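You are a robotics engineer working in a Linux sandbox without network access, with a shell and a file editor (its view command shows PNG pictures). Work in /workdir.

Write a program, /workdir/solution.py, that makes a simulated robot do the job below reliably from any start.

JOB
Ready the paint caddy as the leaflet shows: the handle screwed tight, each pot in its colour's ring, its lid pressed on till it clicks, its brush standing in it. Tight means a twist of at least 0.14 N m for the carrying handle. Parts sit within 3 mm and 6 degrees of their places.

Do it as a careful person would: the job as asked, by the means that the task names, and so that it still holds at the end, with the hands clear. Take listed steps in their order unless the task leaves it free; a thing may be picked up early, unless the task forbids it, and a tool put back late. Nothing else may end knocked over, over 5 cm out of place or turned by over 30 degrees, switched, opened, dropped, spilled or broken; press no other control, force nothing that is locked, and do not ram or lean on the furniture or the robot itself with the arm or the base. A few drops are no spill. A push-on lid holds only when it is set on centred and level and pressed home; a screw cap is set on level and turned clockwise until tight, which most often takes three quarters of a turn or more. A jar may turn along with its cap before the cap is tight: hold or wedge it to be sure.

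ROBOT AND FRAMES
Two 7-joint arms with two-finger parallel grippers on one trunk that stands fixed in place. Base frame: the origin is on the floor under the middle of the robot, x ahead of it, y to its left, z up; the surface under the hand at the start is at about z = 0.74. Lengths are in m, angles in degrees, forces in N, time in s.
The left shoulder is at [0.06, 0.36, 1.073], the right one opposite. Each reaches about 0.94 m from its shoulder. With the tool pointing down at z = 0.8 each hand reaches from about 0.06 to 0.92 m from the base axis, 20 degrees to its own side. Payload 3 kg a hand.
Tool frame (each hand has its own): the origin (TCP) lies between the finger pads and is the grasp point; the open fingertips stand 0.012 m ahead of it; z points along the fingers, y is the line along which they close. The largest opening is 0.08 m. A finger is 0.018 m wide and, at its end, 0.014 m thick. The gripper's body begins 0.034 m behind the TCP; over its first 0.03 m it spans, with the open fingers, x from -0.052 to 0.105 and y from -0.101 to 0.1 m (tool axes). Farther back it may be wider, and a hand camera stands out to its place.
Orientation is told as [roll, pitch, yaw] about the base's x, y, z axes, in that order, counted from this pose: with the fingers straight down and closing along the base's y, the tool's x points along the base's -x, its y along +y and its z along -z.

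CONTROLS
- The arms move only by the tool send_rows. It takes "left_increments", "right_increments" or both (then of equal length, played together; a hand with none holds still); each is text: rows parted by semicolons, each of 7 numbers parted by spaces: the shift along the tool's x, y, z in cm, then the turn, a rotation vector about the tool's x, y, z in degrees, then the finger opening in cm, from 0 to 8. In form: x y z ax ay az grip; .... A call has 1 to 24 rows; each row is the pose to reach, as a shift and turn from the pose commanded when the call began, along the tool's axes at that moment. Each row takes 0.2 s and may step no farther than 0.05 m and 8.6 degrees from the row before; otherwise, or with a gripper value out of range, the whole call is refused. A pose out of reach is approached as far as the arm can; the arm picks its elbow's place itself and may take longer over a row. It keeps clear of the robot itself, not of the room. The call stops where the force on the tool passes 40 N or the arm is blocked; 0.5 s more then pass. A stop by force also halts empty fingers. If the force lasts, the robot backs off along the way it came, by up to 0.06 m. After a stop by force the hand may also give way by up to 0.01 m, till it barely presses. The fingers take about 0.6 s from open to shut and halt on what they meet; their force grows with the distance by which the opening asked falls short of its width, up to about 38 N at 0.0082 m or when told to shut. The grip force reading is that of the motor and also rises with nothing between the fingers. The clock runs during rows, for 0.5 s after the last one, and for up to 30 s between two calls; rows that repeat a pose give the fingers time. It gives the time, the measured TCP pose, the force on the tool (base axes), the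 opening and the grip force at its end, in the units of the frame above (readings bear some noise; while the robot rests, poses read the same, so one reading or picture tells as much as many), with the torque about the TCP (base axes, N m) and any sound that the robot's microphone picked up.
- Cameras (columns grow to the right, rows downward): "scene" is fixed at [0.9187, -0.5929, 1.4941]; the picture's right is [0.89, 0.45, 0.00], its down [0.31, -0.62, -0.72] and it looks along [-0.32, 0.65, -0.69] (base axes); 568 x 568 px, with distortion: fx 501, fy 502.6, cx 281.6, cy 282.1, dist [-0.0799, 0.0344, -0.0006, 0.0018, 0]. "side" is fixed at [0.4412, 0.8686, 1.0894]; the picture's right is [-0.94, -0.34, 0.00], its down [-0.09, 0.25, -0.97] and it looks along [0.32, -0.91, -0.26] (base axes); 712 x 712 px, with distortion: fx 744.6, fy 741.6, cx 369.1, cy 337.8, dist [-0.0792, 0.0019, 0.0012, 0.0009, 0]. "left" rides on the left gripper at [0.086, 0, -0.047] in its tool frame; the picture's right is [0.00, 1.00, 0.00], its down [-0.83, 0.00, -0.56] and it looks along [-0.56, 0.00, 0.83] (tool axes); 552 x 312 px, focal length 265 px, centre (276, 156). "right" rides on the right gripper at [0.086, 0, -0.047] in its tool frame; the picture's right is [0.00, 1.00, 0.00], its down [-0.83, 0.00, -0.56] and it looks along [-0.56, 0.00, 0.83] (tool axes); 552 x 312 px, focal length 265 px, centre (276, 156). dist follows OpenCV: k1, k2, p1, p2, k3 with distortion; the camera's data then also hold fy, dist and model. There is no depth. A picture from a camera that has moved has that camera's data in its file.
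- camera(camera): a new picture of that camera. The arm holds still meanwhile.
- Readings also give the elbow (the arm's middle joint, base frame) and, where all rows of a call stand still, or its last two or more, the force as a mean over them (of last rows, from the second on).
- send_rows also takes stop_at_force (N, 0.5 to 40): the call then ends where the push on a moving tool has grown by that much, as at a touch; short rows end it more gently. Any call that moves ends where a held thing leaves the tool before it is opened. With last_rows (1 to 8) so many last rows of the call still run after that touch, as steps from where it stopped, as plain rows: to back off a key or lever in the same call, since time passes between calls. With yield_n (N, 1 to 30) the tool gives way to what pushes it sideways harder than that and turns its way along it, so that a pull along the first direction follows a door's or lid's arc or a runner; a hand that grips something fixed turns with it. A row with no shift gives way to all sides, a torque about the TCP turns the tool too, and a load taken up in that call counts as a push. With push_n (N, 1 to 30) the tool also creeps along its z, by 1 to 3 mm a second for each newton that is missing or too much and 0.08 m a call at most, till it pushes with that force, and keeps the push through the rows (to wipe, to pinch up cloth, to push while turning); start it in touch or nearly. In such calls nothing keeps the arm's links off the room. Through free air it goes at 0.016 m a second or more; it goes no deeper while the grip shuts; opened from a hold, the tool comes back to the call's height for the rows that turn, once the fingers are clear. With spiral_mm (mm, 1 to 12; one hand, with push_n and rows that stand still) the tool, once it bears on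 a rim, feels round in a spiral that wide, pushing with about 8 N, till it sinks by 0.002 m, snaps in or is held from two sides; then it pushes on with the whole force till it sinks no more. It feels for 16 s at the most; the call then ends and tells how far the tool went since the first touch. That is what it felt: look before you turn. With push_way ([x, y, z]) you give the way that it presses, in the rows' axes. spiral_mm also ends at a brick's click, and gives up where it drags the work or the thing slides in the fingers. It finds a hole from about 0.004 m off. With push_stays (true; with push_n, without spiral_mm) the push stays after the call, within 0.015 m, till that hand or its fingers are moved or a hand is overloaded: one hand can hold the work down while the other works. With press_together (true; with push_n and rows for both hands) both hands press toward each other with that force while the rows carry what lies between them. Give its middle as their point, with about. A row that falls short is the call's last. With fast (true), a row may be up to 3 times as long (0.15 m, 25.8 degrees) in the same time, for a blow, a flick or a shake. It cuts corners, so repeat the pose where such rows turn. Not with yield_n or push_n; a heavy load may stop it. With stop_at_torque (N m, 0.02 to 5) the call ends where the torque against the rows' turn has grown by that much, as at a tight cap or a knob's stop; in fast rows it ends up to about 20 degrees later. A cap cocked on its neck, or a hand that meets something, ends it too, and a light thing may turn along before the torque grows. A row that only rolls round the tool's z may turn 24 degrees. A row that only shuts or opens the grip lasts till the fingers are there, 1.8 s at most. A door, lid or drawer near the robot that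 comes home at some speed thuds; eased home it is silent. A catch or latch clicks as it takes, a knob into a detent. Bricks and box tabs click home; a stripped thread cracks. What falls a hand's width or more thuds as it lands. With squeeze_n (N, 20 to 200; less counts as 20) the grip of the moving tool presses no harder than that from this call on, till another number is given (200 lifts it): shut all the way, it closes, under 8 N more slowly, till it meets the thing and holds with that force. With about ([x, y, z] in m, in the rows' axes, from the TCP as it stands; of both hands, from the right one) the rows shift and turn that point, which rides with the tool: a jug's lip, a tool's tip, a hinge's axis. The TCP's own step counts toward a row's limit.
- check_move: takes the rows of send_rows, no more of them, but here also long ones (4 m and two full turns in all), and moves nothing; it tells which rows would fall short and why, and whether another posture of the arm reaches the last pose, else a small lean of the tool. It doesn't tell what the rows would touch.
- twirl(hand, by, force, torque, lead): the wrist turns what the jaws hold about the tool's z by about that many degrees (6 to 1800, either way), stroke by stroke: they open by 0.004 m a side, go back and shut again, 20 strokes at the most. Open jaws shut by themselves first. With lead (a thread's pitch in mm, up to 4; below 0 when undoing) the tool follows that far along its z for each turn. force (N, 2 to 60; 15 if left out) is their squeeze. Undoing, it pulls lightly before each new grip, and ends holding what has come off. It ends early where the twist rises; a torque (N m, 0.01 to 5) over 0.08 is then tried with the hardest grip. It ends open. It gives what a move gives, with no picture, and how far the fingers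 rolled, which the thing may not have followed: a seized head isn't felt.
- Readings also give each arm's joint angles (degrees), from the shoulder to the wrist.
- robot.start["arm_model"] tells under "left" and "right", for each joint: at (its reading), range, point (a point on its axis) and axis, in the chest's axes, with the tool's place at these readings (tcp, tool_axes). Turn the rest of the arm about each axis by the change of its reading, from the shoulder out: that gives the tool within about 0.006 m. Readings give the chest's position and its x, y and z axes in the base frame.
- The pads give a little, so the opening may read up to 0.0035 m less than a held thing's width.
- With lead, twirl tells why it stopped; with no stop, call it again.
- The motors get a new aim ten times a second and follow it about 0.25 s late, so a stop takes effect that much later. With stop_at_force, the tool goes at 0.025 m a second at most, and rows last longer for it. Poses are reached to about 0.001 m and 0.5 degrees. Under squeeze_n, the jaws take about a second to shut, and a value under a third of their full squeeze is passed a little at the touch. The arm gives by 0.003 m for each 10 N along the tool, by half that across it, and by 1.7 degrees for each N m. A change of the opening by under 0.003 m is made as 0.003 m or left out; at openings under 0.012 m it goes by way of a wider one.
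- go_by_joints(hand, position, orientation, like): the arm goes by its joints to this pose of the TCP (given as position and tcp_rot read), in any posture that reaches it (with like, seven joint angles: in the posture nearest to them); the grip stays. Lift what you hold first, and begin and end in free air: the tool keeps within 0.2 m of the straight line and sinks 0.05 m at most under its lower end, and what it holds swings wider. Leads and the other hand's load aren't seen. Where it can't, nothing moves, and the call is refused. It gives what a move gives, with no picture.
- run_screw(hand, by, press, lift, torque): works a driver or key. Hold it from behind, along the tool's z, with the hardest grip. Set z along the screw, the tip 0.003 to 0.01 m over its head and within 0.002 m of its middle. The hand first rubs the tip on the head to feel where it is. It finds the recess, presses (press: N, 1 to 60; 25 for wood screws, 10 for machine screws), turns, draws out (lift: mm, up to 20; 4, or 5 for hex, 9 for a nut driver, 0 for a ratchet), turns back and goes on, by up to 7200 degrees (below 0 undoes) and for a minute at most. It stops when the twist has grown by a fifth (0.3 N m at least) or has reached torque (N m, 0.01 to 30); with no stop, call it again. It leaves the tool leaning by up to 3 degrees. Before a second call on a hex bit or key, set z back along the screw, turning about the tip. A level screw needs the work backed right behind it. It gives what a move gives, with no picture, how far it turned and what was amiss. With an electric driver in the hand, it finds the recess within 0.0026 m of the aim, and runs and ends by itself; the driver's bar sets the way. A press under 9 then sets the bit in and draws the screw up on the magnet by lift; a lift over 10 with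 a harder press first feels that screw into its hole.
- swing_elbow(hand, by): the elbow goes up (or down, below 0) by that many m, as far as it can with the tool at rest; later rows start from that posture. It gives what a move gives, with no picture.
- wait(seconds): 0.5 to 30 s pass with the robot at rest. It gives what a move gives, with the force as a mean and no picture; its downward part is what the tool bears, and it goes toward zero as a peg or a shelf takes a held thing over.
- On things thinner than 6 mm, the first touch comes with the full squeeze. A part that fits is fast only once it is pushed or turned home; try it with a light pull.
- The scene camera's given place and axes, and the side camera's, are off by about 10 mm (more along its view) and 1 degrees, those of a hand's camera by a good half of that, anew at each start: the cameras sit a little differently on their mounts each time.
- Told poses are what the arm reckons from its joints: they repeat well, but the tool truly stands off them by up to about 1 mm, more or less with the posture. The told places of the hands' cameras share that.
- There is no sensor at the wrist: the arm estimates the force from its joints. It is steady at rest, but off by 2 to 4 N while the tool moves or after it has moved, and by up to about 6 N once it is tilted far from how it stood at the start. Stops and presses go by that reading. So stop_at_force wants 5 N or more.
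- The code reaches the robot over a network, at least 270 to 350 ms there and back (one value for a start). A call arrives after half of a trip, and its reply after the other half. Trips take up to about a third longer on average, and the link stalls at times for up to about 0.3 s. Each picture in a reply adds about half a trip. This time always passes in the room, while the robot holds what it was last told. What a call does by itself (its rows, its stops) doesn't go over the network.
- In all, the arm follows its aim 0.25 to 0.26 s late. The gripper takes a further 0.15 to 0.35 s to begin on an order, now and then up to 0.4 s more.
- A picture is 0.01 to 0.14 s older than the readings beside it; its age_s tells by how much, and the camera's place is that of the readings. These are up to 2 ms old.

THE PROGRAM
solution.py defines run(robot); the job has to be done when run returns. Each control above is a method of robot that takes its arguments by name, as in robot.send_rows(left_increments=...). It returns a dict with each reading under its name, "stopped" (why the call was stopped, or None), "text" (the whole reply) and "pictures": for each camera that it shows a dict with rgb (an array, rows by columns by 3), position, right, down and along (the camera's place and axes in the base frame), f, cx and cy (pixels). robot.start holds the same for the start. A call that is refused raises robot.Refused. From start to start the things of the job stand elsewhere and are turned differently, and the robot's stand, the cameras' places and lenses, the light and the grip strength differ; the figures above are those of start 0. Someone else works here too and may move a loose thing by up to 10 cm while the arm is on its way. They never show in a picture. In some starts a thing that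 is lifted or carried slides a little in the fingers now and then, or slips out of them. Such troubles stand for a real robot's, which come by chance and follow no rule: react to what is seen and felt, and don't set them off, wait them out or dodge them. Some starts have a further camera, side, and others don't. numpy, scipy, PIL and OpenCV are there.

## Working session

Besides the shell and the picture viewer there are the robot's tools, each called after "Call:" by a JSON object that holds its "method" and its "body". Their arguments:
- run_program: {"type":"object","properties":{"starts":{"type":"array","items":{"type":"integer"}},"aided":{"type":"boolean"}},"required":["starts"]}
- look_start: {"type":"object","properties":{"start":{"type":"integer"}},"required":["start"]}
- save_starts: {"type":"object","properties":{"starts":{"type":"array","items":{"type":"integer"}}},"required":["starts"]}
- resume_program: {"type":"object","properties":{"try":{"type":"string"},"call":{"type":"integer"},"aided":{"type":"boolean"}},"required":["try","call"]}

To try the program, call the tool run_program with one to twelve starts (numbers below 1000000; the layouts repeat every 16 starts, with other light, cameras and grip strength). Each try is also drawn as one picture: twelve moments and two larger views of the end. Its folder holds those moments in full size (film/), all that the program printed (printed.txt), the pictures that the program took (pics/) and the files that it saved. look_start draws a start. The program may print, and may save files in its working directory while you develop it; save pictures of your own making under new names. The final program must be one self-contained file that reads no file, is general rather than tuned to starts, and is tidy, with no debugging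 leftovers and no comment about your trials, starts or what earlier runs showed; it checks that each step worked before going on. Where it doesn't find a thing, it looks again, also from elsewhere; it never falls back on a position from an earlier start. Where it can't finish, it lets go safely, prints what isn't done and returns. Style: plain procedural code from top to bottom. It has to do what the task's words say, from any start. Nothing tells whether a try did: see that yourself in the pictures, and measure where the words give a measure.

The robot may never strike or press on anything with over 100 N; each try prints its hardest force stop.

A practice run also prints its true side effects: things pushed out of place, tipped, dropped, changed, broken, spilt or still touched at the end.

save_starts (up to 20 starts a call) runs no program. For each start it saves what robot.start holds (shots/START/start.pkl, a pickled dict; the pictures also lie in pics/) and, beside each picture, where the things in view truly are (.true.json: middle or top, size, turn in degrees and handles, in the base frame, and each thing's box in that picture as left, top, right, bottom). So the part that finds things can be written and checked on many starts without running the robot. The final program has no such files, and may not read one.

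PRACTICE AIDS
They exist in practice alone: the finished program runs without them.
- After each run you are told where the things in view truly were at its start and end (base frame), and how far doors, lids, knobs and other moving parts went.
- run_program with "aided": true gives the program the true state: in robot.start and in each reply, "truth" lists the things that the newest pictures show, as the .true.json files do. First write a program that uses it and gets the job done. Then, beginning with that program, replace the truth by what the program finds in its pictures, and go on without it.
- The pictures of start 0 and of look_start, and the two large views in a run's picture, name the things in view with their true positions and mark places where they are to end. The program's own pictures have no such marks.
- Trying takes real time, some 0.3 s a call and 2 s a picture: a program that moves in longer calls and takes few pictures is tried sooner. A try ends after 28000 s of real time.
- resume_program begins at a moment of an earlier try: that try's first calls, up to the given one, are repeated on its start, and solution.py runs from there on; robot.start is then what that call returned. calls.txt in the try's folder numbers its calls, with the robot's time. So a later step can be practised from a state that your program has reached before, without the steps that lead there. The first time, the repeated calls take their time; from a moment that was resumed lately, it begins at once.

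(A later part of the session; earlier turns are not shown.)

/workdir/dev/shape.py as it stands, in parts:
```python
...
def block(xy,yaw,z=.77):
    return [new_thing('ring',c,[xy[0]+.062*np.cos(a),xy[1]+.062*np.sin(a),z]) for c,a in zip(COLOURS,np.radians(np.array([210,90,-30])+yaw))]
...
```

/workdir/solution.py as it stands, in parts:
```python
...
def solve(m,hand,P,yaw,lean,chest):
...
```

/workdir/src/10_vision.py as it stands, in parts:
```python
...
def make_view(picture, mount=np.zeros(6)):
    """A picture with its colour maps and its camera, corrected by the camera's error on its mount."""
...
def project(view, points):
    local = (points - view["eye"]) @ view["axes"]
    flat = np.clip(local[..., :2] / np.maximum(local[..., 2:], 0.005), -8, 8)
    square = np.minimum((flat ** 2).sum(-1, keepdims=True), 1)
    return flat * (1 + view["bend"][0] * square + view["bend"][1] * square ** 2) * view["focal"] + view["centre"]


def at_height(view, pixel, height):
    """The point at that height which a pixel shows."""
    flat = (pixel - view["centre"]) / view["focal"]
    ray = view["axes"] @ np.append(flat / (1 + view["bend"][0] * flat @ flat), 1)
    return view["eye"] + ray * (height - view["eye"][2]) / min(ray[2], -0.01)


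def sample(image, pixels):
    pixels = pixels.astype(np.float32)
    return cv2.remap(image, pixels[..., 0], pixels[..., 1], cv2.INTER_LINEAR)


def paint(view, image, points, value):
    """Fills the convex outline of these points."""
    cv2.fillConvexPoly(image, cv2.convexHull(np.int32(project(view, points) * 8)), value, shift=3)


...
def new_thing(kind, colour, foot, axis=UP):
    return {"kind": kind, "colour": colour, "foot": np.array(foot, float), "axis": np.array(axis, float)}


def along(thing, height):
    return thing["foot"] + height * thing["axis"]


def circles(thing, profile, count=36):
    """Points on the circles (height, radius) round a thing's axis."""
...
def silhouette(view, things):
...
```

```bash
cd /workdir && cat > src/00_head.py <<'E'
"""Readies the paint caddy: handle screwed on, pots in their rings, lids pressed on, brushes standing in them.

The hand cameras find every part by fitting its known outline to the picture. Each move is chosen among many
hand poses for reach and clearance, and each step is checked by grip width, touch, sound and a further look.
A pose is [x, y, z, roll, lean, yaw] in m and degrees; its yaw counts on past a half turn, as the wrist does.
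"""
from itertools import product

import cv2
import numpy as np
from scipy.spatial.transform import Rotation

UP = np.array([0.0, 0.0, 1.0])
RISE = np.array([0.0, 0.0, 1.0, 0.0, 0.0, 0.0])
DOWN = np.diag([-1.0, 1.0, -1.0])
COLOURS = ("red", "yellow", "blue")
SIDE = {"left": 1, "right": -1}
TABLE = 0.74

# The coloured outline of each kind of thing: convex pieces, each a list of circles (height over its foot, radius).
SHAPES = {"ring": [[(0, 0.0314)]],
          "pot": [[(0, 0.0226), (0.0014, 0.024), (0.0535, 0.024), (0.0545, 0.0231)]],
          "lid": [[(0, 0.02735), (0.0203, 0.02735), (0.0224, 0.0256)]],
          "brush": [[(0.0415, 0.00645), (0.1275, 0.0065), (0.1315, 0.0053), (0.1335, 0.0035), (0.1345, 0.002)]],
          "handle": [[(0, 0.0127), (0.017, 0.0127), (0.019, 0.0087)], [(0.019, 0.0087), (0.121, 0.0087)],
                     [(0.121, 0.0087), (0.1255, 0.0149), (0.13, 0.0169), (0.14, 0.0169), (0.1495, 0.0127)]]}
HEIGHT = {"ring": 0, "handle": 0.151, "pot": 0.055, "lid": 0.022, "brush": 0.135}
RADIUS = {"handle": 0.017, "pot": 0.024, "lid": 0.0275, "brush": 0.0065}
GRIP = {"handle": 0.135, "pot": 0.044, "lid": 0.02, "brush": 0.12}      # where it is held, over its foot
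HOVER = {"handle": 0.025, "pot": 0.03, "lid": 0.025, "brush": 0.075}    # how far over its place it is lined up
BLOCK_TOP = 0.03
RING_CIRCLE = 0.062
RING_HOLE = 0.025

# The hand in the tool's frame: its camera, and boxes (x, x, y, y, z, z) round its body.
CAMERA = np.array([0.086, 0.0, -0.047])
CAMERA_AXES = Rotation.from_euler("ZX", [90, -33.8], degrees=True).as_matrix()
BODY = [(-0.022, 0.022, -0.102, 0.102, -0.07, -0.034), (-0.028, 0.028, -0.104, 0.104, -0.125, -0.07),
        (-0.052, -0.03, -0.016, 0.016, -0.083, -0.044), (0.078, 0.112, -0.015, 0.015, -0.082, -0.056),
        (0.078, 0.1, -0.015, 0.015, -0.06, -0.049), (0.03, 0.085, -0.007, 0.007, -0.1, -0.068),
        (-0.044, 0.044, -0.092, 0.092, -0.16, -0.108), (-0.05, 0.05, -0.05, 0.05, -0.27, -0.16)]

# How far a thing may be from where it is thought to be: shifts in m, turns in degrees.
STANDING = np.array([0.02, 0.02, 0.003, 0.3, 0.3, 20])
LOOSE = np.array([0.02, 0.02, 0.01, 15, 15, 15])
IN_HAND = np.array([0.003, 0.001, 0.003, 0.7, 6, 0.7])


E
python3 - <<'E'
import numpy as np
from scipy.spatial.transform import Rotation
print(Rotation.from_euler("ZX", [90, -33.8], degrees=True).as_matrix().T.round(3))
E
cat > src/20_find.py <<'E'


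def blobs(view, colour):
    """The middles of the larger patches of a colour."""
    mask = np.uint8(view[colour] > 0.5) * view["free"]
    _, _, stats, middles = cv2.connectedComponentsWithStats(mask)
    order = 1 + np.argsort(-stats[1:, cv2.CC_STAT_AREA])[:8]
    return [middles[index] for index in order if stats[index, cv2.CC_STAT_AREA] > 40]


def overlap(views, frees, thing):
    """How well a thing's silhouette and the patches of its colour cover each other, from 0 to 1."""
    common, either = 0.0, 1e-6
    for view, free in zip(views, frees):
        shape = silhouette(view, [thing])
        left, top, width, height = cv2.boundingRect(shape)
        window = np.s_[max(top - 8, 0):top + height + 8, max(left - 8, 0):left + width + 8]
        shape, colour = shape[window] * free[window], view[thing["colour"]][window] * free[window]
        common, either = common + (shape * colour).sum(), either + np.maximum(shape, colour).sum()
    return common / either * min(1, either / 150)


def find_part(views, kind, colour, others, table):
    """Looks for a part standing up, then for one lying or raised. Gives None if nothing fits."""
    frees = [view["free"] * (1 - silhouette(view, others)) for view in views]
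    patches = [(view, pixel) for view, free in zip(views, frees) for pixel in blobs(dict(view, free=free), colour)]
    middle = (SHAPES[kind][0][0][0] + HEIGHT[kind]) / 2
    turn = 2 * np.pi if kind in ("brush", "handle") else np.pi
    lying = [np.array([np.cos(angle), np.sin(angle), 0]) for angle in np.linspace(0, turn, 16, endpoint=False)]
    for rests in ([(middle + 0.004, UP)],
                  [(middle + raised, UP) for raised in (0.004, 0.015, 0.03, 0.06)]
                  + [(RADIUS[kind] + raised, axis) for raised in (0.002, 0.03) for axis in lying]):
        guesses = [new_thing(kind, colour, at_height(view, pixel, table + height) - middle * axis, axis)
                   for (view, pixel), (height, axis) in product(patches, rests)]
        guesses.sort(key=lambda guess: -overlap(views, frees, guess))
        scores = []
        for guess in guesses[:5]:
            share, _ = fit(views, [guess], others, STANDING if len(rests) == 1 else LOOSE, (12, 8, 4, 2))
            scores.append(share * overlap(views, frees, guess))
        if scores and max(scores) > (0.5 if len(rests) == 1 else 0.3):
            return guesses[np.argmax(scores)]
    return None


def block_frame(rings):
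    """The stud's place and the block's turn, from its rings."""
    stud = np.mean([ring["foot"] for ring in rings], axis=0)
    way = rings[COLOURS.index("yellow")]["foot"] - stud
    return stud, Rotation.from_euler("z", np.arctan2(-way[0], way[1]))


def find_block(views, riders, table):
    """Looks for three patches spaced like the rings. riders are the known rings and what sits on the block;
    gives them where they are now, or None."""
    best, found = 0.5, None
    for view, height in product(views, (0, 0.02, 0.045) if len(riders) > 3 else (0,)):
        places = [[at_height(view, pixel, table + BLOCK_TOP + height) for pixel in blobs(view, c)] for c in COLOURS]
        for trio in map(np.array, product(*places)):
            sides = np.linalg.norm(trio - np.roll(trio, 1, 0), axis=1)
            if max(abs(sides - RING_CIRCLE * 3 ** 0.5)) > 0.016:
                continue
            stud = np.append(trio.mean(0)[:2], table + BLOCK_TOP)
            spokes = (trio - stud) @ [1, 1j, 0]
            thirds = np.exp(2j * np.pi / 3 * np.arange(3) * np.sign(np.angle(spokes[1] / spokes[0])))
            spokes = RING_CIRCLE * thirds * np.exp(1j * np.angle((spokes / thirds).sum()))
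            group = [new_thing("ring", c, stud + [s.real, s.imag, 0]) for c, s in zip(COLOURS, spokes)]
            for rider in riders[3:]:
                old_stud, old_turn = block_frame(riders[:3])
                turn = block_frame(group[:3])[1] * old_turn.inv()
                group.append(dict(rider, foot=stud + turn.apply(rider["foot"] - old_stud)))
            share, count = fit([view], group, group, STANDING * [1, 1, 3, 1, 1, 1], (12, 8, 4, 2))
            if share * min(1, count / 100) > best:
                best, found = share * min(1, count / 100), group
    return found


def leaflet_points(x, y, depths, table):
    """Points on the leaflet's sloping face, whose lower edge has its middle at x, y."""
    return np.array([(x + 0.57 * depth, y + across, table + depth)
                     for depth in depths for across in np.linspace(-0.21, 0.21, 29)])


def find_leaflet(views, table):
    """The middle of the leaflet's lower edge, where white paper begins behind bare table, or None."""
    places = np.array(list(product(np.arange(0.6, 1.0, 0.005), np.arange(-0.4, 0.7, 0.02), [0])))
    paper = leaflet_points(0, 0, (0.005, 0.015, 0.03), table)
    before = leaflet_points(-0.012, 0, (0,), table)
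    contrast = 0
    for points, sign in ((paper, 1), (before, -1)):
        pixels = [project(view, places[:, None] + points) for view in views]
        seen = sum(sample(view["free"], p).sum(1) for view, p in zip(views, pixels))
        white = sum(sample(view["white"] * view["free"], p).sum(1) for view, p in zip(views, pixels))
        contrast = contrast + sign * white / (seen + 5)
    return places[np.argmax(contrast), :2] if contrast.max() > 0.3 else None
E
cat > src/30_arm.py <<'E'


# ---------------------------------------------------------------- reach and clearance

def attitude(poses):
    return Rotation.from_euler("xyz", poses[..., 3:], degrees=True).as_matrix() @ DOWN


def bearing(world, hand, positions):
    """The direction from the shoulder to a place, in degrees."""
    way = positions[..., :2] - world["arms"][hand]["point"][0][:2]
    return np.degrees(np.arctan2(way[..., 1], way[..., 0]))


def forward(arm, angles):
    """The tool's place and axes, and each joint's axis and place, for rows of joint angles."""
    turn, shift, axes, points = np.tile(np.eye(3), (len(angles), 1, 1)), np.zeros((len(angles), 3)), [], []
    for axis, point, change in zip(np.array(arm["axis"]), np.array(arm["point"]), np.radians(angles - arm["at"]).T):
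        axes.append(turn @ axis)
        points.append(turn @ point + shift)
        turn = turn @ Rotation.from_rotvec(change[:, None] * axis).as_matrix()
        shift = points[-1] - turn @ point
    return turn @ arm["tcp"] + shift, turn @ np.transpose(arm["tool_axes"]), np.stack(axes, 1), np.stack(points, 1)


def reach(world, hand, poses):
    """For each pose: how many degrees the joints stay from their limits (below 0 if it is out of reach),
    and two points on the forearm."""
    arm, turn, wanted = world["arms"][hand], bearing(world, hand, poses), attitude(poses)
    angles = np.tile([0, 30.0, 0, 95, 0, 55, 0], (len(poses), 1))
    angles[:, 0], angles[:, 6] = -SIDE[hand] * turn, SIDE[hand] * (poses[:, 5] - turn)
    low, high = np.array(arm["range"]).T + [[8, 8, 8, 30, 8, 8, 8], [-8] * 7]
    for _ in range(20):
        angles = np.clip(angles, low, high)
        place, axes, joint_axes, joints = forward(arm, angles)
        error = np.c_[poses[:, :3] - world["chest"] - place,
                      0.3 * Rotation.from_matrix(wanted @ axes.transpose(0, 2, 1)).as_rotvec()]
        slopes = np.concatenate([np.cross(joint_axes, place[:, None] - joints), 0.3 * joint_axes], 2)
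        step = np.linalg.solve(slopes.transpose(0, 2, 1) @ slopes + 1e-3 * np.eye(6), error[..., None])
        step = np.degrees(slopes @ step)[..., 0]
        angles = angles + step / np.maximum(1, abs(step).max(1, keepdims=True) / 20)
    slack = np.where(np.linalg.norm(error, axis=1) < 0.003, np.minimum(angles - low, high - angles).min(1), -1)
    return slack, world["chest"] + np.stack([joints[:, 5], 0.7 * joints[:, 5] + 0.3 * joints[:, 3]], 1)


def slab(middle, turn, length, width):
    """Points on a level rectangle."""
    steps = [np.linspace(-size / 2, size / 2, int(size / 0.013) + 2) for size in (length, width)]
    return middle + turn.apply(list(product(*steps, [0])))


def obstacles(world, without=None):
    """Points on everything that stands on the table."""
    clouds = [np.zeros((0, 3)), *world["fixtures"].values()]
    for thing in world["things"].values():
        kind = thing["kind"]
        if kind != "ring" and thing is not without:
            heights = np.linspace(0, HEIGHT[kind], int(HEIGHT[kind] / 0.014) + 2)
            radii = np.where((kind == "handle") & (heights > 0.03) & (heights < 0.12), 0.009, RADIUS[kind])
            clouds.append(circles(thing, zip(heights, radii), 6 if kind == "brush" else 12))
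    if rings_of(world):
        stud, turn = block_frame(rings_of(world))
        clouds += [slab(stud + turn.apply([0, 0.0155, 0]), turn, 0.19, 0.175), [stud + 0.014 * UP]]
    return np.vstack(clouds)


def fingers(opening):
    return [(-half, half, *sorted([side * opening / 2, side * (opening / 2 + thick)]), back, front)
            for side in (1, -1) for half, thick, back, front in ((0.009, 0.014, -0.012, 0.012), (0.011, 0.027, -0.034, -0.012))]


def clearance(world, poses, opening, cloud, load=None):
    """For each pose, how far the hand and what it holds stay from the table and the obstacles, up to 0.03 m."""
    boxes = np.float32(fingers(opening) + BODY)
    middles, halves = (boxes[:, ::2] + boxes[:, 1::2]) / 2, (boxes[:, 1::2] - boxes[:, ::2]) / 2
    turns = attitude(poses)
    gaps = np.minimum(0.03, (poses[:, 2:3] + turns[:, 2] @ middles.T - abs(turns[:, 2]) @ halves.T).min(1) - world["table"])
    for index, (pose, turn) in enumerate(zip(poses, turns)):
        local = np.float32((cloud - pose[:3]) @ turn)
        near = local[(abs(local - [0.03, 0, -0.13]) < [0.11, 0.135, 0.17]).all(1)]
        outside = abs(near[:, None] - middles) - halves
        gap = np.sqrt((np.maximum(outside, 0) ** 2).sum(2)) + np.minimum(outside.max(2), 0)
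        gaps[index] = gap.min(initial=gaps[index])
        if load is not None:
            foot, axis = load["in_hand"]
            height = (local - foot) @ axis
            radial = np.linalg.norm(local - foot - height[:, None] * axis, axis=1) - RADIUS[load["kind"]]
            gap = np.maximum(radial, np.maximum(-height, height - HEIGHT[load["kind"]]))
            gaps[index] = gap.min(initial=gaps[index])
    return gaps


def merit(world, hand, poses, opening, cloud, rise):
    """How good each pose is for coming straight down from rise above it; below 0 where it won't do."""
    (slack, forearm), (high_slack, _) = reach(world, hand, poses), reach(world, hand, poses + rise * RISE)
    slack, gaps = np.minimum(slack, high_slack), np.full(len(poses), 0.015)
    gaps[slack < 0] = -1
    for height in np.linspace(0, rise, int(rise / 0.03) + 2):
        good = gaps > 0
        if good.any():
            gaps[good] = np.minimum(gaps[good], clearance(world, poses[good] + height * RISE, opening, cloud))
    for index in np.flatnonzero(gaps > 0):
        gaps[index] = np.linalg.norm(cloud[:, None] - forearm[index], axis=2).min(initial=gaps[index] + 0.075) - 0.075
    return np.where(gaps > 0.002, np.sqrt(abs(gaps) / 0.015) + 0.3 * np.minimum(slack, 25) / 25, -1)


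def yaws(hand):
    return SIDE[hand] * np.arange(-280, 141, 10.0)


# ---------------------------------------------------------------- moving

def pose_of(world, hand):
    reading = world["reading"]
    pose = np.array([*reading[hand + "_position"], *reading[hand + "_tcp_rot"]], float)
    wound = bearing(world, hand, pose) + SIDE[hand] * reading[hand + "_joint angles"][6]
    pose[5] += 360 * round((wound - pose[5]) / 360)
    return pose


def through(corners, step, turn):
    """Poses along straight lines through the corners, at most step (m) and turn (degrees) apart."""
    poses = []
    for start, end in zip(corners, corners[1:]):
        change = end - start
        count = max(np.linalg.norm(change[:3]) / step, (np.linalg.norm(change[4:]) + abs(change[3])) / turn, 1)
        poses.extend(np.linspace(start, end, int(np.ceil(count)) + 1)[1:])
    return np.array(poses)


def rows(start, poses, opening):
    turn = attitude(start)
    shifts, turns = (poses[:, :3] - start[:3]) @ turn, Rotation.from_matrix(turn.T @ attitude(poses))
    table = np.c_[100 * shifts, turns.as_rotvec(degrees=True), np.full(len(poses), 100 * opening)]
    return "; ".join(" ".join(f"{value:.3f}" for value in row) for row in table)


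def send(world, hand, poses, **options):
    """Runs the hand through the poses. Tells whether a stop that was asked for ended the move."""
    start = pose_of(world, hand)
    for first in range(0, len(poses), 24):
        part = poses[first:first + 24]
        reply = world["robot"].send_rows(**{hand + "_increments": rows(start, part, world["opening"][hand])}, **options)
        world["reading"], start, load = reply, part[-1], world["load"]
        if load is not None and world["holder"] == hand:
            if reply[hand + "_opening"] < RADIUS[load["kind"]]:
                world["load"] = None
                raise RuntimeError("it slipped out of the fingers")
            carry_along(load, pose_of(world, hand)[:3], attitude(pose_of(world, hand)))
        if reply["stopped"] and "as was asked" in reply["stopped"]:
            return True
        if reply["stopped"]:
            raise RuntimeError(reply["stopped"])
    return False


def carry_along(load, position, turn):
    load["foot"], load["axis"] = position + turn @ load["in_hand"][0], turn @ load["in_hand"][1]


def move(world, hand, goal, step=0.02, **options):
    return send(world, hand, through([pose_of(world, hand), goal], step, 6), **options)


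def lift(world, hand, height, step=0.02, **options):
    return move(world, hand, pose_of(world, hand) + height * RISE, step, **options)


def set_fingers(world, hand, opening, **options):
    world["opening"][hand] = min(opening, 0.08)
    lift(world, hand, 0, **options)


def travel(world, hand, goal):
    """Takes the hand to a pose on a free route: high up when it is empty, low when it carries something."""
    start, load = pose_of(world, hand), world["load"] if world["holder"] == hand else None
    cloud, opening = obstacles(world, load), max(world["reading"][hand + "_opening"], world["opening"][hand])
    ends = clearance(world, np.array([start, goal]), opening, cloud, load)
    lowest = max(start[2], goal[2])
    best_level = lowest if load else max(lowest, world["table"] + 0.22)
    detours = [[np.zeros(3), np.array([-0.12, 0, 0]), -0.22 * attitude(end)[:, 2] * [1, 1, 0]] for end in (start, goal)]
    routes = product(lowest + np.array([0, 0.015, 0.03, 0.05, 0.08, 0.11, 0.15, 0.2, 0.25]), *detours)
    for level, out, back in sorted(routes, key=lambda r: abs(r[0] - best_level) + 0.1 * np.linalg.norm(r[1:], axis=1).sum()):
        corners = np.array([start, start, start, goal, goal, goal])
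        corners[1:5, 2] = level
        corners[2:4, :3] += [out, back]
        poses = through(corners, 0.015, 5)
        away = np.stack([np.linalg.norm((poses - end)[:, [0, 1, 5]] * [1, 1, 0.002], axis=1) for end in (start, goal)], 1)
        needed = np.minimum(0.018, (ends + 0.15 * away).min(1)) - 0.002
        if (clearance(world, poses, opening, cloud, load) < needed).any():
            continue
        trial = through(corners, 0.25, 40)[-24:]
        if "would fall short" in world["robot"].check_move(**{hand + "_increments": rows(start, trial, opening)})["text"]:
            continue
        send(world, hand, through(corners, 0.03 if load else 0.045, 8))
        if np.linalg.norm(pose_of(world, hand)[:3] - goal[:3]) > 0.015:
            raise RuntimeError("the arm fell short of its aim")
        return
    raise RuntimeError("there is no free route for the hand")


def park(world, hand):
    travel(world, hand, np.array([0.42, SIDE[hand] * 0.68, world["table"] + 0.3, 0, 0, SIDE[hand] * 20]))


def take_turn(world, hand):
    """Makes room for this hand: the other one steps aside."""
    if world["holder"] != hand:
        park(world, world["holder"])
        world["holder"] = hand
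E
cat > src/40_look.py <<'E'


# ---------------------------------------------------------------- looking about

def rings_of(world):
    return [thing for thing in world["things"].values() if thing["kind"] == "ring"]


def riders_of(world):
    """The rings, and the parts that are in their places on the block."""
    return rings_of(world) + [thing for thing in world["things"].values() if thing.get("placed")]


def look(world, hand):
    """A view from a hand's camera, with the tool's pose as that camera has it and the fingers masked."""
    picture = world["robot"].camera(camera=hand)["pictures"][hand]
    view = make_view(picture, world["mount"][hand])
    told = Rotation.from_matrix(np.array([picture["right"], picture["down"], picture["along"]]).T).as_matrix()
    view["tool_axes"] = told @ CAMERA_AXES.T
    view["tool"] = picture["position"] - view["tool_axes"] @ CAMERA
    margin = 0.0005 if hand in world["calibrated"] else 0.007
    for box in fingers(world["reading"][hand + "_opening"]):
        corners = np.array(list(product(*(np.reshape(box, (3, 2)) + [-margin, margin]))))
        paint(view, view["free"], view["tool"] + corners @ view["tool_axes"].T, 0)
    return view


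def look_at(world, hand, point, distance, yaw, lean=0.0):
    """Takes a view of a point from that distance, as nearly as can be from that yaw and lean."""
    options = np.array(list(product(yaws(hand), (-20, -10, 0, 15, 30), distance + np.array([0, 0.04, 0.09, 0.15]))))
    poses = np.c_[np.zeros((len(options), 4)), options[:, 1], options[:, 0]]
    poses[:, :3] = point - np.einsum("nij,nj->ni", attitude(poses), CAMERA + options[:, 2:] * [-0.45, 0, 0.89])
    slack, cloud = reach(world, hand, poses)[0], obstacles(world, world["load"])
    for index in np.argsort(abs(options - [yaw, lean, distance]) @ [1, 1.5, 600]):
        if slack[index] > 8 and clearance(world, poses[index:index + 1], 0.08, cloud)[0] > 0.029:
            travel(world, hand, poses[index])
            return look(world, hand)
    raise RuntimeError("there is no place to look from")


def calibrate(world, hand):
    """Finds how a hand's camera sits on its mount, from views of the rings from several sides."""
    take_turn(world, hand)
    riders, views = riders_of(world), []
    stud = block_frame(riders[:3])[0]
    facing = bearing(world, hand, stud)
    for distance, yaw, lean in ((0.27, 0, -10), (0.17, 70, 0), (0.2, 0, 25), (0.17, -70, -10)):
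        views.append(look_at(world, hand, stud, distance, facing + SIDE[hand] * yaw, lean))
    mount, group = world["mount"][hand].copy(), [dict(rider) for rider in riders]
    fit(views, group, group, np.array([0.01, 0.01, 0.003, 0.05, 0.05, 5]), (24, 16, 10, 6, 3, 2, 2), mount=mount)
    if min(fit([view], group, group, STANDING * 1e-4, (2,))[0] for view in views) < 0.6:
        raise RuntimeError("the views of the rings don't agree")
    for rider, moved in zip(riders, group):
        rider.update(moved)
    world["mount"][hand], world["table"] = mount, block_frame(riders[:3])[0][2] - BLOCK_TOP
    world["calibrated"].add(hand)


def note_rack(world):
    """The brushes' rack and the rim of its tray, from the row of brushes that stand in it."""
    things = world["things"]
    brushes = [things.get(("brush", colour)) for colour in COLOURS]
    lids = [thing["foot"] for thing in things.values() if thing["kind"] == "lid" and not thing.get("placed")]
    if all(brush and brush["axis"][2] > 0.99 and not brush.get("placed") for brush in brushes):
        feet = np.array([along(brush, 0.05) for brush in brushes])
        middle = np.append(feet.mean(0)[:2], world["table"])
        row = np.linalg.svd(feet[:, :2] - middle[:2])[2][0]
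        turn = Rotation.from_euler("z", np.arctan2(row[1], row[0]))
        world["fixtures"]["rack"] = slab(middle + 0.049 * UP, turn, 0.2, 0.036)
        if lids:
            side = np.sign(turn.inv().apply(np.mean(lids, axis=0) - middle)[1])
            tray = slab(np.zeros(3), Rotation.identity(), 0.265, 0.205)
            rim = tray[(abs(tray[:, :2]) > [0.132, 0.102]).any(1)]
            world["fixtures"]["rim"] = middle + turn.apply(rim + [0, side * 0.058, 0.013])


def take_stock(world, views):
    """Finds the block and the loose parts in the views. Gives the names of those that aren't found."""
    things, table = world["things"], world["table"]
    riders = find_block(views, riders_of(world), table)
    for rider in riders or []:
        things.setdefault((rider["kind"], rider["colour"]), rider).update(rider)
    known, missing = list(riders_of(world)), [] if riders else [("ring", "red")]
    for name in [("handle", "brown"), *product(("pot", "lid", "brush"), COLOURS)]:
        if not things.get(name, {}).get("placed"):
            thing = find_part(views, *name, known, table)
            if thing is None:
                missing.append(name)
            else:
                things[name] = thing
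                known.append(thing)
    for thing in known[len(riders_of(world)):]:
        fit(views, [thing], known, STANDING if thing["axis"][2] > 0.997 else LOOSE, (4, 2))
    note_rack(world)
    return missing


def survey(world):
    """Looks over the table from above, and from further places while something is missing."""
    take_turn(world, "left")
    views, height = [], world["table"] + 0.31
    for stations in ([(0.58, 0.42, 0), (0.58, 0.17, 0), (0.58, -0.06, 0)],
                     [(0.62, -0.12, -40), (0.4, 0.0, 0), (0.4, 0.35, 0), (0.66, 0.55, 40)]):
        for x, y, yaw in stations:
            travel(world, "left", np.array([x, y, height, 0, 0, yaw]))
            views.append(look(world, "left"))
        leaflet = find_leaflet(views, world["table"])
        if leaflet is not None:
            world["fixtures"]["leaflet"] = leaflet_points(*leaflet, np.arange(0, 0.27, 0.015), world["table"])
        world["missing"] = take_stock(world, views)
        if not world["missing"]:
            break
E
cat > src/50_steps.py <<'E'


# ---------------------------------------------------------------- choosing how to hold things

def place_for(world, kind, colour):
    """A part as it stands when it first touches down in its place on the block."""
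    things = world["things"]
    if kind == "handle":
        foot = block_frame(rings_of(world))[0] + 0.005 * UP
    elif kind == "pot":
        foot = things["ring", colour]["foot"] - 0.018 * UP
    elif kind == "lid":
        foot = along(things["pot", colour], 0.048)
    else:
        foot = np.append(things["lid", colour]["foot"][:2], things["pot", colour]["foot"][2] + 0.004)
    return new_thing(kind, colour, foot)


def tilt_of(thing):
    return np.degrees(np.arccos(np.clip(thing["axis"][2], -1, 1)))


def grip_pose(world, thing, lean, yaw):
    """The pose with that lean and about that yaw in which the fingers close across a thing's axis."""
    kind, tilt = thing["kind"], tilt_of(thing)
    point = along(thing, GRIP[kind] if tilt < 135 else HEIGHT[kind] - GRIP[kind])
    if 45 < tilt < 135:
        point = along(thing, {"pot": 0.037, "lid": 0.014}.get(kind, GRIP[kind]))
    if 10 < tilt < 170:
        heading = np.degrees(np.arctan2(thing["axis"][1], thing["axis"][0]))
        yaw = heading + 180 * round((yaw - heading) / 180)
    tip = 0.012 * np.cos(np.radians(lean)) + 0.009 * abs(np.sin(np.radians(lean)))
    return np.array([point[0], point[1], max(point[2], world["table"] + tip + 0.003), 0, lean, yaw])


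def holds(world, hand, thing, cloud, spare, rise):
    """The hand's good poses on a thing, their merits, and the slants of the fingers against the thing's axis."""
    leans = np.arange(-60, 66, 10 if tilt_of(thing) < 10 else 5)
    poses = np.unique([grip_pose(world, thing, *way) for way in product(leans, yaws(hand))], axis=0)
    merits = merit(world, hand, poses, 2 * RADIUS[thing["kind"]] + spare, cloud, rise)
    axes = thing["axis"] @ attitude(poses)
    return poses[merits > 0], merits[merits > 0], np.degrees(np.arctan2(axes[:, 0], -axes[:, 2]))[merits > 0]


def choose_grip(world, thing, goal, cloud, steepest=180):
    """The best hand and pose for taking a thing so that it can be put down as goal, or None."""
    kind, best, choice = thing["kind"], -np.inf, None
    liked = 0 if kind == "handle" else -20
    for hand in SIDE:
        picks, pick_merits, pick_slants = holds(world, hand, thing, cloud, 0.018, 0.06)
        if len(picks) == 0:
            continue
        puts, put_merits, put_slants = holds(world, hand, goal, cloud, 0.012, HOVER[kind] + 0.01)
        mismatch = abs((pick_slants[:, None] - put_slants + 180) % 360 - 180)
        scores = (np.minimum(pick_merits[:, None], put_merits) + 0.3 * (pick_merits[:, None] + put_merits)
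                  - 0.006 * abs(put_slants - liked) - 0.0005 * abs(picks[:, 5:] - puts[:, 5]) - 0.02 * mismatch
                  - 0.15 * (hand != world["holder"]))
        scores[(mismatch > 5.1) | (abs(put_slants) > steepest)] = -np.inf
        if scores.max(initial=-np.inf) > best:
            best, choice = scores.max(), (hand, picks[np.argmax(scores.max(1))])
        if best > 1.8:
            break
    return choice


def spare_places(world, kind, colour, cloud):
    """Ways to put a part down on the bare table near the block: standing first, then lying."""
    stud = block_frame(rings_of(world))[0]
    spots = [np.array([stud[0] - radius * np.cos(angle), stud[1] - radius * np.sin(angle), world["table"]])
             for radius in (0.2, 0.26) for angle in np.radians([20, 0, 40, -20, -40])]
    spots = [spot for spot in spots if np.linalg.norm(cloud[:, :2] - spot[:2], axis=1).min() > 0.075][:3]
    standing = [new_thing(kind, colour, spot) for spot in spots if kind != "brush"]
    axes = [np.array([np.cos(angle), np.sin(angle), 0]) for angle in np.radians([90, -90, 0, 180])]
    return standing + [new_thing(kind, colour, spot + RADIUS[kind] * UP - HEIGHT[kind] / 2 * axis, axis)
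                       for spot in spots[:2] for axis in axes]


def plan(world, thing):
    """The hand and pose to take a part with, and where to put it down between if one grip won't get it home."""
    kind, colour, cloud = thing["kind"], thing["colour"], obstacles(world, thing)
    home, steepest = place_for(world, kind, colour), 5 if kind == "handle" else 180
    choice = choose_grip(world, thing, home, cloud, steepest)
    if choice:
        return *choice, None
    fallback = None
    for stop in spare_places(world, kind, colour, cloud):
        choice = choose_grip(world, thing, stop, cloud)
        if choice and choose_grip(world, stop, home, cloud, steepest):
            return *choice, stop
        if choice and fallback is None:
            fallback = *choice, stop
    if fallback is None:
        raise RuntimeError("no hand can take it where it is")
    return fallback


def put_pose(thing, goal, yaw):
    """The pose at about that yaw in which a held thing comes to be as goal."""
    foot, axis = thing["in_hand"]
    lean, roll = np.degrees(np.arctan2(axis[0], np.hypot(*axis[1:]) * np.sign(-axis[2]))), 0
    if tilt_of(goal) < 10:
        roll = np.degrees(np.arctan(axis[1] / -axis[2]))
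    else:
        heading = np.degrees(np.arctan2(goal["axis"][1], goal["axis"][0]))
        half_turns = round((yaw - heading) / 180)
        yaw, lean = heading + 180 * half_turns, (lean + 90 * (-1) ** half_turns + 180) % 360 - 180
    pose = np.array([0, 0, 0, roll, lean, yaw])
    pose[:3] = goal["foot"] - attitude(pose) @ foot
    return pose


# ---------------------------------------------------------------- taking and putting

def aim(world, hand, view, pose):
    """A pose found in a view, in the arm's own reckoning."""
    return pose + np.append(pose_of(world, hand)[:3] - view["tool"], np.zeros(3))


def see_again(world, view, group, spread, reaches=(12, 6, 3, 2)):
    """Fits a group of things anew. Tells whether they are there; None if the view shows too little of them."""
    moved = [dict(thing) for thing in group]
    others = moved + [thing for thing in world["things"].values() if not any(thing is own for own in group)]
    share, count = fit([view], moved, others, spread, reaches)
    if count < 20:
        return None
    if share > 0.5:
        for thing, fitted in zip(group, moved):
            thing.update(fitted)
    return share > 0.5


def see_load(world, view):
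    """Measures how the held thing sits between the fingers."""
    load = world["load"]
    carry_along(load, view["tool"], view["tool_axes"])
    others = [thing for thing in world["things"].values() if thing["colour"] == load["colour"] and thing["kind"] == "ring"]
    share, _ = fit([dict(view, free=np.ones_like(view["free"]))], [load], others, IN_HAND, (24, 12, 6, 3, 2),
                   view["tool"], view["tool_axes"])
    if share < 0.4:
        raise RuntimeError("it can't be made out between the fingers")
    load["in_hand"] = (load["foot"] - view["tool"]) @ view["tool_axes"], load["axis"] @ view["tool_axes"]


def pick_up(world, hand, thing, pose):
    kind, width = thing["kind"], 2 * RADIUS[thing["kind"]]
    take_turn(world, hand)
    world["opening"][hand] = width + 0.018
    travel(world, hand, pose + 0.055 * RISE)
    view = look(world, hand)
    spread = LOOSE if tilt_of(thing) > 10 else STANDING * ([1, 1, 0.3, 6, 6, 1] if kind == "brush" else [1, 1, 0.5, 1, 1, 1])
    before = along(thing, GRIP[kind])
    if not see_again(world, view, [thing], spread, (20, 10, 5, 3, 2)) or np.linalg.norm(along(thing, GRIP[kind]) - before) > 0.012:
        raise RuntimeError("it is no longer where it was")
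    pose = grip_pose(world, thing, pose[4], pose[5])
    wanted = aim(world, hand, view, pose)
    offset = (wanted - pose)[:3]
    move(world, hand, wanted + 0.04 * RISE)
    if move(world, hand, wanted, stop_at_force=8):
        lift(world, hand, 0.002)
        if pose_of(world, hand)[2] > wanted[2] + 0.007:
            raise RuntimeError("the fingers met something on the way down")
    set_fingers(world, hand, 0, squeeze_n=200)
    if abs(world["reading"][hand + "_opening"] - width + 0.001) > 0.004:
        raise RuntimeError("the fingers missed it")
    pose = pose_of(world, hand)
    thing["in_hand"] = (thing["foot"] + offset - pose[:3]) @ attitude(pose), thing["axis"] @ attitude(pose)
    thing.pop("sunk", None)
    world["load"] = thing
    lift(world, hand, 0.065 if kind == "brush" and tilt_of(thing) < 10 else 0.045)


def bring_over(world, hand, goal, hover):
    """Carries the held thing to hang over goal."""
    load, here = world["load"], pose_of(world, hand)
    poses = np.unique([put_pose(load, goal, yaw) for yaw in yaws(hand)], axis=0)
    merits = merit(world, hand, poses, 2 * RADIUS[load["kind"]] + 0.012, obstacles(world, load), hover + 0.01)
    scores = merits - 0.0005 * abs(poses[:, 5] - here[5])
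    if load["kind"] == "handle":
        scores += 0.002 * poses[:, 5]
    if merits.max() < 0:
        raise RuntimeError("it can't be put there as it is held")
    travel(world, hand, poses[np.argmax(np.where(merits > 0, scores, -9))] + hover * RISE)


def line_up(world, hand):
    """Brings the held part exactly over its place, by sight. Gives the pose in which it will touch down."""
    load = world["load"]
    kind, colour = load["kind"], load["colour"]
    for _ in range(4):
        view = look(world, hand)
        see_load(world, view)
        if see_again(world, view, riders_of(world), np.array([0.005, 0.005, 0.001, 0.05, 0.05, 3])) is False:
            raise RuntimeError("the block is no longer where it was")
        if kind in ("lid", "brush"):
            see_again(world, view, [world["things"]["pot" if kind == "lid" else "lid", colour]],
                      np.array([0.001, 0.001, 0.0003, 0.1, 0.1, 1]), (4, 2))
        here = pose_of(world, hand)
        pose = aim(world, hand, view, put_pose(load, place_for(world, kind, colour), here[5]))
        move(world, hand, pose + HOVER[kind] * RISE, 0.01)
        if np.linalg.norm((pose - here)[:2]) < 0.0015 and np.linalg.norm((pose - here)[3:]) < 1.5:
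            return pose
    raise RuntimeError("it doesn't come to rest over its place")


def lower(world, hand, pose):
    """Goes down to a little under the pose, till the held thing touches. Gives how far above the pose that was."""
    lift(world, hand, pose[2] - 0.006 - pose_of(world, hand)[2], 0.003, stop_at_force=6)
    return pose_of(world, hand)[2] - pose[2]


def let_go(world, hand):
    load, world["load"] = world["load"], None
    set_fingers(world, hand, 2 * RADIUS[load["kind"]] + 0.012)
    lift(world, hand, 0.055)


def put_aside(world, hand, stop):
    bring_over(world, hand, stop, 0.045)
    view = look(world, hand)
    see_load(world, view)
    pose = aim(world, hand, view, put_pose(world["load"], stop, pose_of(world, hand)[5]))
    move(world, hand, pose + 0.02 * RISE)
    lower(world, hand, pose)
    let_go(world, hand)


def seat(world, hand, allowed):
    """Lowers the held part into its place, feeling a little to each side if it catches on an edge."""
    kind = world["load"]["kind"]
    for _ in range(2):
        pose = line_up(world, hand)
        ahead, across = np.append(attitude(pose)[:, 1], np.zeros(3))[[1, 0, 2, 3, 4, 5]] * [1, -1, 0, 0, 0, 0], np.append(attitude(pose)[:2, 1], np.zeros(4))
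        for shift in (0 * ahead, ahead, -ahead, across, -across, 2 * ahead, -2 * ahead):
            if shift.any():
                lift(world, hand, 0.004)
                move(world, hand, np.append((pose + 0.0013 * shift)[:2], pose_of(world, hand)[2:]))
            if lower(world, hand, pose) < allowed:
                return
        move(world, hand, pose + HOVER[kind] * RISE)
    raise RuntimeError("it doesn't go in")


def press_home(world, hand):
    """Presses the held lid down till it clicks."""
    pressed, clicked = 0, False
    while not clicked and pressed < 0.02 and world["reading"][hand + "_force"][2] < 30:
        depth = 0.002 if pressed else 0.006
        lift(world, hand, -depth, 0.001)
        pressed, clicked = pressed + depth, "snap" in world["reading"]["text"] or "click" in world["reading"]["text"]
    lift(world, hand, pressed - 0.002, 0.003)
    return clicked


def screw_tight(world, hand):
    """Turns the seated handle clockwise, stroke by stroke, bearing down so that the block stays put."""
    handle, stud = world["load"], place_for(world, "handle", "brown")
    grips = np.array([grip_pose(world, stud, 0, yaw) for yaw in np.sort(yaws(hand))])
    good = (reach(world, hand, grips)[0] > 15) & (clearance(world, grips, 0.05, obstacles(world, handle)) > 0.01)
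    first = last = np.argmin(abs(grips[:, 5] - pose_of(world, hand)[5]))
    while last > 0 and good[last - 1]:
        last -= 1
    while first < len(good) - 1 and good[first + 1]:
        first += 1
    start, end = grips[first, 5], max(grips[last, 5], grips[first, 5] - 260)
    turned, stops = 0, 0
    while stops < 2 and turned < 2300:
        here = pose_of(world, hand)
        angles = np.arange(0, min(here[5] - end, 22 * (12 if turned else 8)) + 1, 12 if turned else 8)
        poses = np.tile(here, (len(angles), 1))
        poses[:, 5] -= angles
        if not turned:
            poses[:, :3] = handle["foot"] + Rotation.from_euler("z", -angles[:, None], degrees=True).apply(here[:3] - handle["foot"])
        lift(world, hand, -0.0035)
        stopped = send(world, hand, poses - here + pose_of(world, hand), stop_at_torque=0.25)
        swept = here[5] - pose_of(world, hand)[5]
        turned, stops = turned + max(swept, 1), (stops + 1 if swept < 45 else 1) if stopped else 0
        lift(world, hand, 0.003)
        world["load"] = None
        set_fingers(world, hand, 0.05)
        if stops < 2:
            view = look(world, hand)
            see_again(world, view, rings_of(world), np.array([0.005, 0.005, 0.001, 0.05, 0.05, 10]))
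            stud = place_for(world, "handle", "brown")
            stud["foot"][2] -= min(turned / 360 * 0.00125, 0.005)
            handle.update(stud)
            pose = aim(world, hand, view, grip_pose(world, stud, 0, pose_of(world, hand)[5]))
            move(world, hand, pose)
            spin = np.tile(pose_of(world, hand), (14, 1))
            spin[:, 5] = np.linspace(spin[0, 5], start, 15)[1:]
            send(world, hand, spin)
            set_fingers(world, hand, 0, squeeze_n=25)
    lift(world, hand, 0.055)
    return stops == 2


def put_home(world, hand, thing):
    kind, colour = thing["kind"], thing["colour"]
    bring_over(world, hand, place_for(world, kind, colour), HOVER[kind])
    seat(world, hand, {"handle": 0.004, "pot": 0.005, "lid": 0.004, "brush": 0.012}[kind])
    if kind == "handle":
        fast = screw_tight(world, hand)
    else:
        fast = kind != "lid" or press_home(world, hand)
        let_go(world, hand)
    home = place_for(world, kind, colour)
    home["foot"][2] -= {"handle": 0.005, "lid": 0.001}.get(kind, 0)
    thing.update(home, sunk={"pot": home["foot"][2] + 0.02, "brush": home["foot"][2] + 0.07}.get(kind, 0))
    seen = see_again(world, look(world, hand), [thing], np.array([0.002, 0.002, 0.002, 1, 1, 1]), (8, 4, 2))
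    if not fast:
        raise RuntimeError("it isn't fast")
    if not seen or np.linalg.norm(thing["foot"] - home["foot"]) > 0.004 or tilt_of(thing) > 5:
        raise RuntimeError("it doesn't sit as it should")
    thing["placed"] = True


def clear_hand(world):
    """After a setback: puts down what the hand holds and takes the hand up."""
    hand, load = world["holder"], world["load"]
    if load is None:
        if world["opening"][hand] == 0:
            set_fingers(world, hand, world["reading"][hand + "_opening"] + 0.012)
        lift(world, hand, 0.05)
        return
    for stop in spare_places(world, load["kind"], load["colour"], obstacles(world, load)):
        try:
            return put_aside(world, hand, stop)
        except RuntimeError:
            if world["load"] is None:
                return
    lift(world, hand, -0.3, stop_at_force=6)
    let_go(world, hand)


def fit_part(world, name):
    """Gets one part into its place, looking over the table anew after each setback. Tells whether it is there."""
    for _ in range(7):
        try:
            if world["stale"]:
                survey(world)
                world["stale"] = False
            if name in world["missing"] or not rings_of(world):
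                raise RuntimeError("it or the block can't be found")
            for hand in ("right", "left"):
                if hand not in world["calibrated"]:
                    calibrate(world, hand)
            thing = world["things"][name]
            hand, pose, stop = plan(world, thing)
            pick_up(world, hand, thing, pose)
            if stop is None:
                put_home(world, hand, thing)
                return True
            put_aside(world, hand, stop)
        except (RuntimeError, world["robot"].Refused) as trouble:
            print(f"{name[1]} {name[0]}: {trouble}")
            world["stale"] = True
            try:
                clear_hand(world)
            except (RuntimeError, world["robot"].Refused) as trouble:
                print(f"clearing the hand: {trouble}")
    return False


def run(robot):
    start = robot.start
    world = {"robot": robot, "reading": start, "arms": start["arm_model"], "chest": np.array(start["chest position"]),
             "opening": {hand: start[hand + "_opening"] for hand in SIDE}, "holder": "right", "load": None,
             "mount": {hand: np.zeros(6) for hand in SIDE}, "calibrated": set(),
             "table": TABLE, "things": {}, "fixtures": {}, "missing": [], "stale": True}
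    undone = []
    if not fit_part(world, ("handle", "brown")):
        undone.append("the handle")
    farthest_first = [ring["colour"] for ring in sorted(rings_of(world), key=lambda ring: -ring["foot"][0])]
    for colour in farthest_first:
        if not fit_part(world, ("pot", colour)):
            undone.append(f"the {colour} pot")
    for kind, needs in (("lid", "pot"), ("brush", "lid")):
        for colour in farthest_first:
            if f"the {colour} {needs}" in undone or not fit_part(world, (kind, colour)):
                undone.append(f"the {colour} {kind}")
    park(world, world["holder"])
    print("Not done: " + ", ".join(undone) if undone else "The paint caddy is ready.")
E
cat > dev/harness.py <<'E'


# ================= development harness =================
import pickle as _pk, time as _tm, traceback as _tb
_LOG = []; _W = {}; _N = [0]
_NAMES = {'pot': '%s paint pot', 'lid': '%s funnel lid', 'brush': 'stubby %s brush', 'handle': 'carrying handle%.0s'}
def _r(a, k=1000, d=1): return ' '.join('%.*f' % (d, v * k) for v in np.ravel(a))
class _Bot:
    def __init__(s, r): s.r = r; s.start = r.start; s.Refused = r.Refused
    def __getattr__(s, n):
        f = getattr(s.r, n)
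        def g(**k):
            _N[0] += 1
            x = f(**k)
            y = dict(x)
            if x.get('pictures'):
                y['pictures'] = {c: dict(p, rgb=cv2.imencode('.png', p['rgb'])[1]) for c, p in x['pictures'].items()}
                if 'truth' in x: _W['truth'] = {t['name']: t for t in x['truth']}
            w = _W.get('w')
            _LOG.append((_N[0], n, k, y, _pk.dumps({a: b for a, b in w.items() if a != 'robot'}) if w and n == 'camera' else None))
            if n == 'send_rows':
                h = 'left' if 'left_increments' in k else 'right'
                ex = [l for l in x['text'].split('\n') if not l.startswith(('left_', 'right_', 'chest', 'time_s')) and 'joints allow' not in l and 'as was asked' not in l]
                print('  #%d %s n=%d %s t=%.0f p=%s r=%s F=%s Tz=%.2f o=%.1f/%.0f%s %s' % (_N[0], h[0], k[h + '_increments'].count(';') + 1, ','.join('%s=%s' % (a[-6:], b) for a, b in k.items() if 'incr' not in a), x['time_s'], _r(x[h + '_position']), _r(x[h + '_tcp_rot'], 1), _r(x[h + '_force'], 1), x[h + '_wrist_torque'][2], x[h + '_opening'] * 1000, x[h + '_grip_force'], ' STOP' if x['stopped'] else '', ex or ''))
            elif n == 'check_move' and 'would fall short' in x['text']: print('  #%d check:' % _N[0], x['text'][:260].replace('\n', ' | '))
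            elif n == 'camera': print('  #%d picture %s' % (_N[0], k['camera']))
            return x
        return g
def _tr(t):
    x = _W.get('truth', {}).get(_NAMES.get(t['kind'], '%s') % t['colour'])
    return '' if not x else ' | true %s tilt %s err %s' % (_r(x['centre'], d=0), x['tilt'], _r(along(t, HEIGHT[t['kind']] / 2) - x['centre']))
def _th(t): return '%s %s foot %s ax %s%s' % (t['colour'], t['kind'], _r(t['foot']), _r(t['axis'][:2], 57.3), _tr(t))
def _wrap(name, after=None, before=None):
    f = globals()[name]
    def g(*a, **k):
        if before: before(*a, **k)
        t = _tm.time(); r = f(*a, **k)
        if after: after(r, _tm.time() - t, *a, **k)
        return r
    globals()[name] = g
_wrap('fit', lambda r, t, *a, **k: _W.update(fit=r))
_wrap('fit_part', None, lambda w, n: (_W.update(w=w), print('=====', n, 'real %.0f' % (_tm.time() - _W['t0']))))
_wrap('take_stock', lambda r, t, w, v: print('  stock %.1fs missing' % t, r, 'leaflet', w['fixtures'].get('leaflet', np.zeros((15, 3)))[14].round(3), *['\n     ' + _th(x) for x in w['things'].values() if not x.get('placed')]))
_wrap('calibrate', lambda r, t, w, h: print('  calibrated', h, _r(w['mount'][h]), 'stud', _r(block_frame(rings_of(w))[0]), 'share %.2f' % _W['fit'][0]))
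_wrap('plan', lambda r, t, w, th: print('  plan %.1fs' % t, r[0], r[1].round(3), r[2] and _th(r[2])))
_wrap('see_again', lambda r, t, w, v, g, *a: print('  see', r, 'share %.2f n %d' % _W['fit'], _th(g[0]) if len(g) == 1 else 'stud %s yaw %.2f' % (_r(block_frame(g[:3])[0]), block_frame(g[:3])[1].as_rotvec(degrees=True)[2])))
_wrap('see_load', lambda r, t, w, v: print('  load share %.2f n %d' % _W['fit'], 'in hand', _r(w['load']['in_hand'][0]), 'slant %.1f y %.1f' % (np.degrees(np.arctan2(w['load']['in_hand'][1][0], -w['load']['in_hand'][1][2])), 57.3 * w['load']['in_hand'][1][1]), _th(w['load'])))
_wrap('lower', lambda r, t, *a: print('  touched at %.1f' % (r * 1000)))
_wrap('put_home', lambda r, t, w, h, th: print('  PLACED', th['kind'], th['colour']))
_run = run
def run(robot):
    _W['t0'] = _tm.time()
    try: _run(_Bot(robot))
    except BaseException: _tb.print_exc(file=__import__('sys').stdout)
    finally:
        _pk.dump((robot.start, _LOG), open('log.pkl', 'wb')); print('real', round(_tm.time() - _W['t0']), 'calls', _N[0])
E
cat > dev/build.sh <<'E'
#!/bin/bash
cd /workdir; cat src/*.py > dev/clean.py
if [ "$1" = final ]; then cp dev/clean.py solution.py; else cat dev/clean.py dev/harness.py $1 > solution.py; fi
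python3 -m py_compile solution.py && wc -l dev/clean.py
E
chmod +x dev/build.sh; dev/build.sh
grep -h "fall short" runs/00*/printed.txt | head -5 | cut -c1-400
```

```text
[[ 0.     1.     0.   ]
 [-0.831  0.    -0.556]
 [-0.556  0.     0.831]]
1027 dev/clean.py
{'stopped': None, 'text': 'left hand would fall short: row 2, 3 (row 2: the arm is stretched; short by 0.114 m and 0.0 degrees; another posture of the arm reaches the last pose)', 'left hand would fall short': 'row 2, 3 (row 2: the arm is stretched; short by 0.114 m and 0.0 degrees; another posture of the arm reaches the last pose)', 'truth': [{'name': 'paint caddy block', 'centre': [0.644, 0.154,
```

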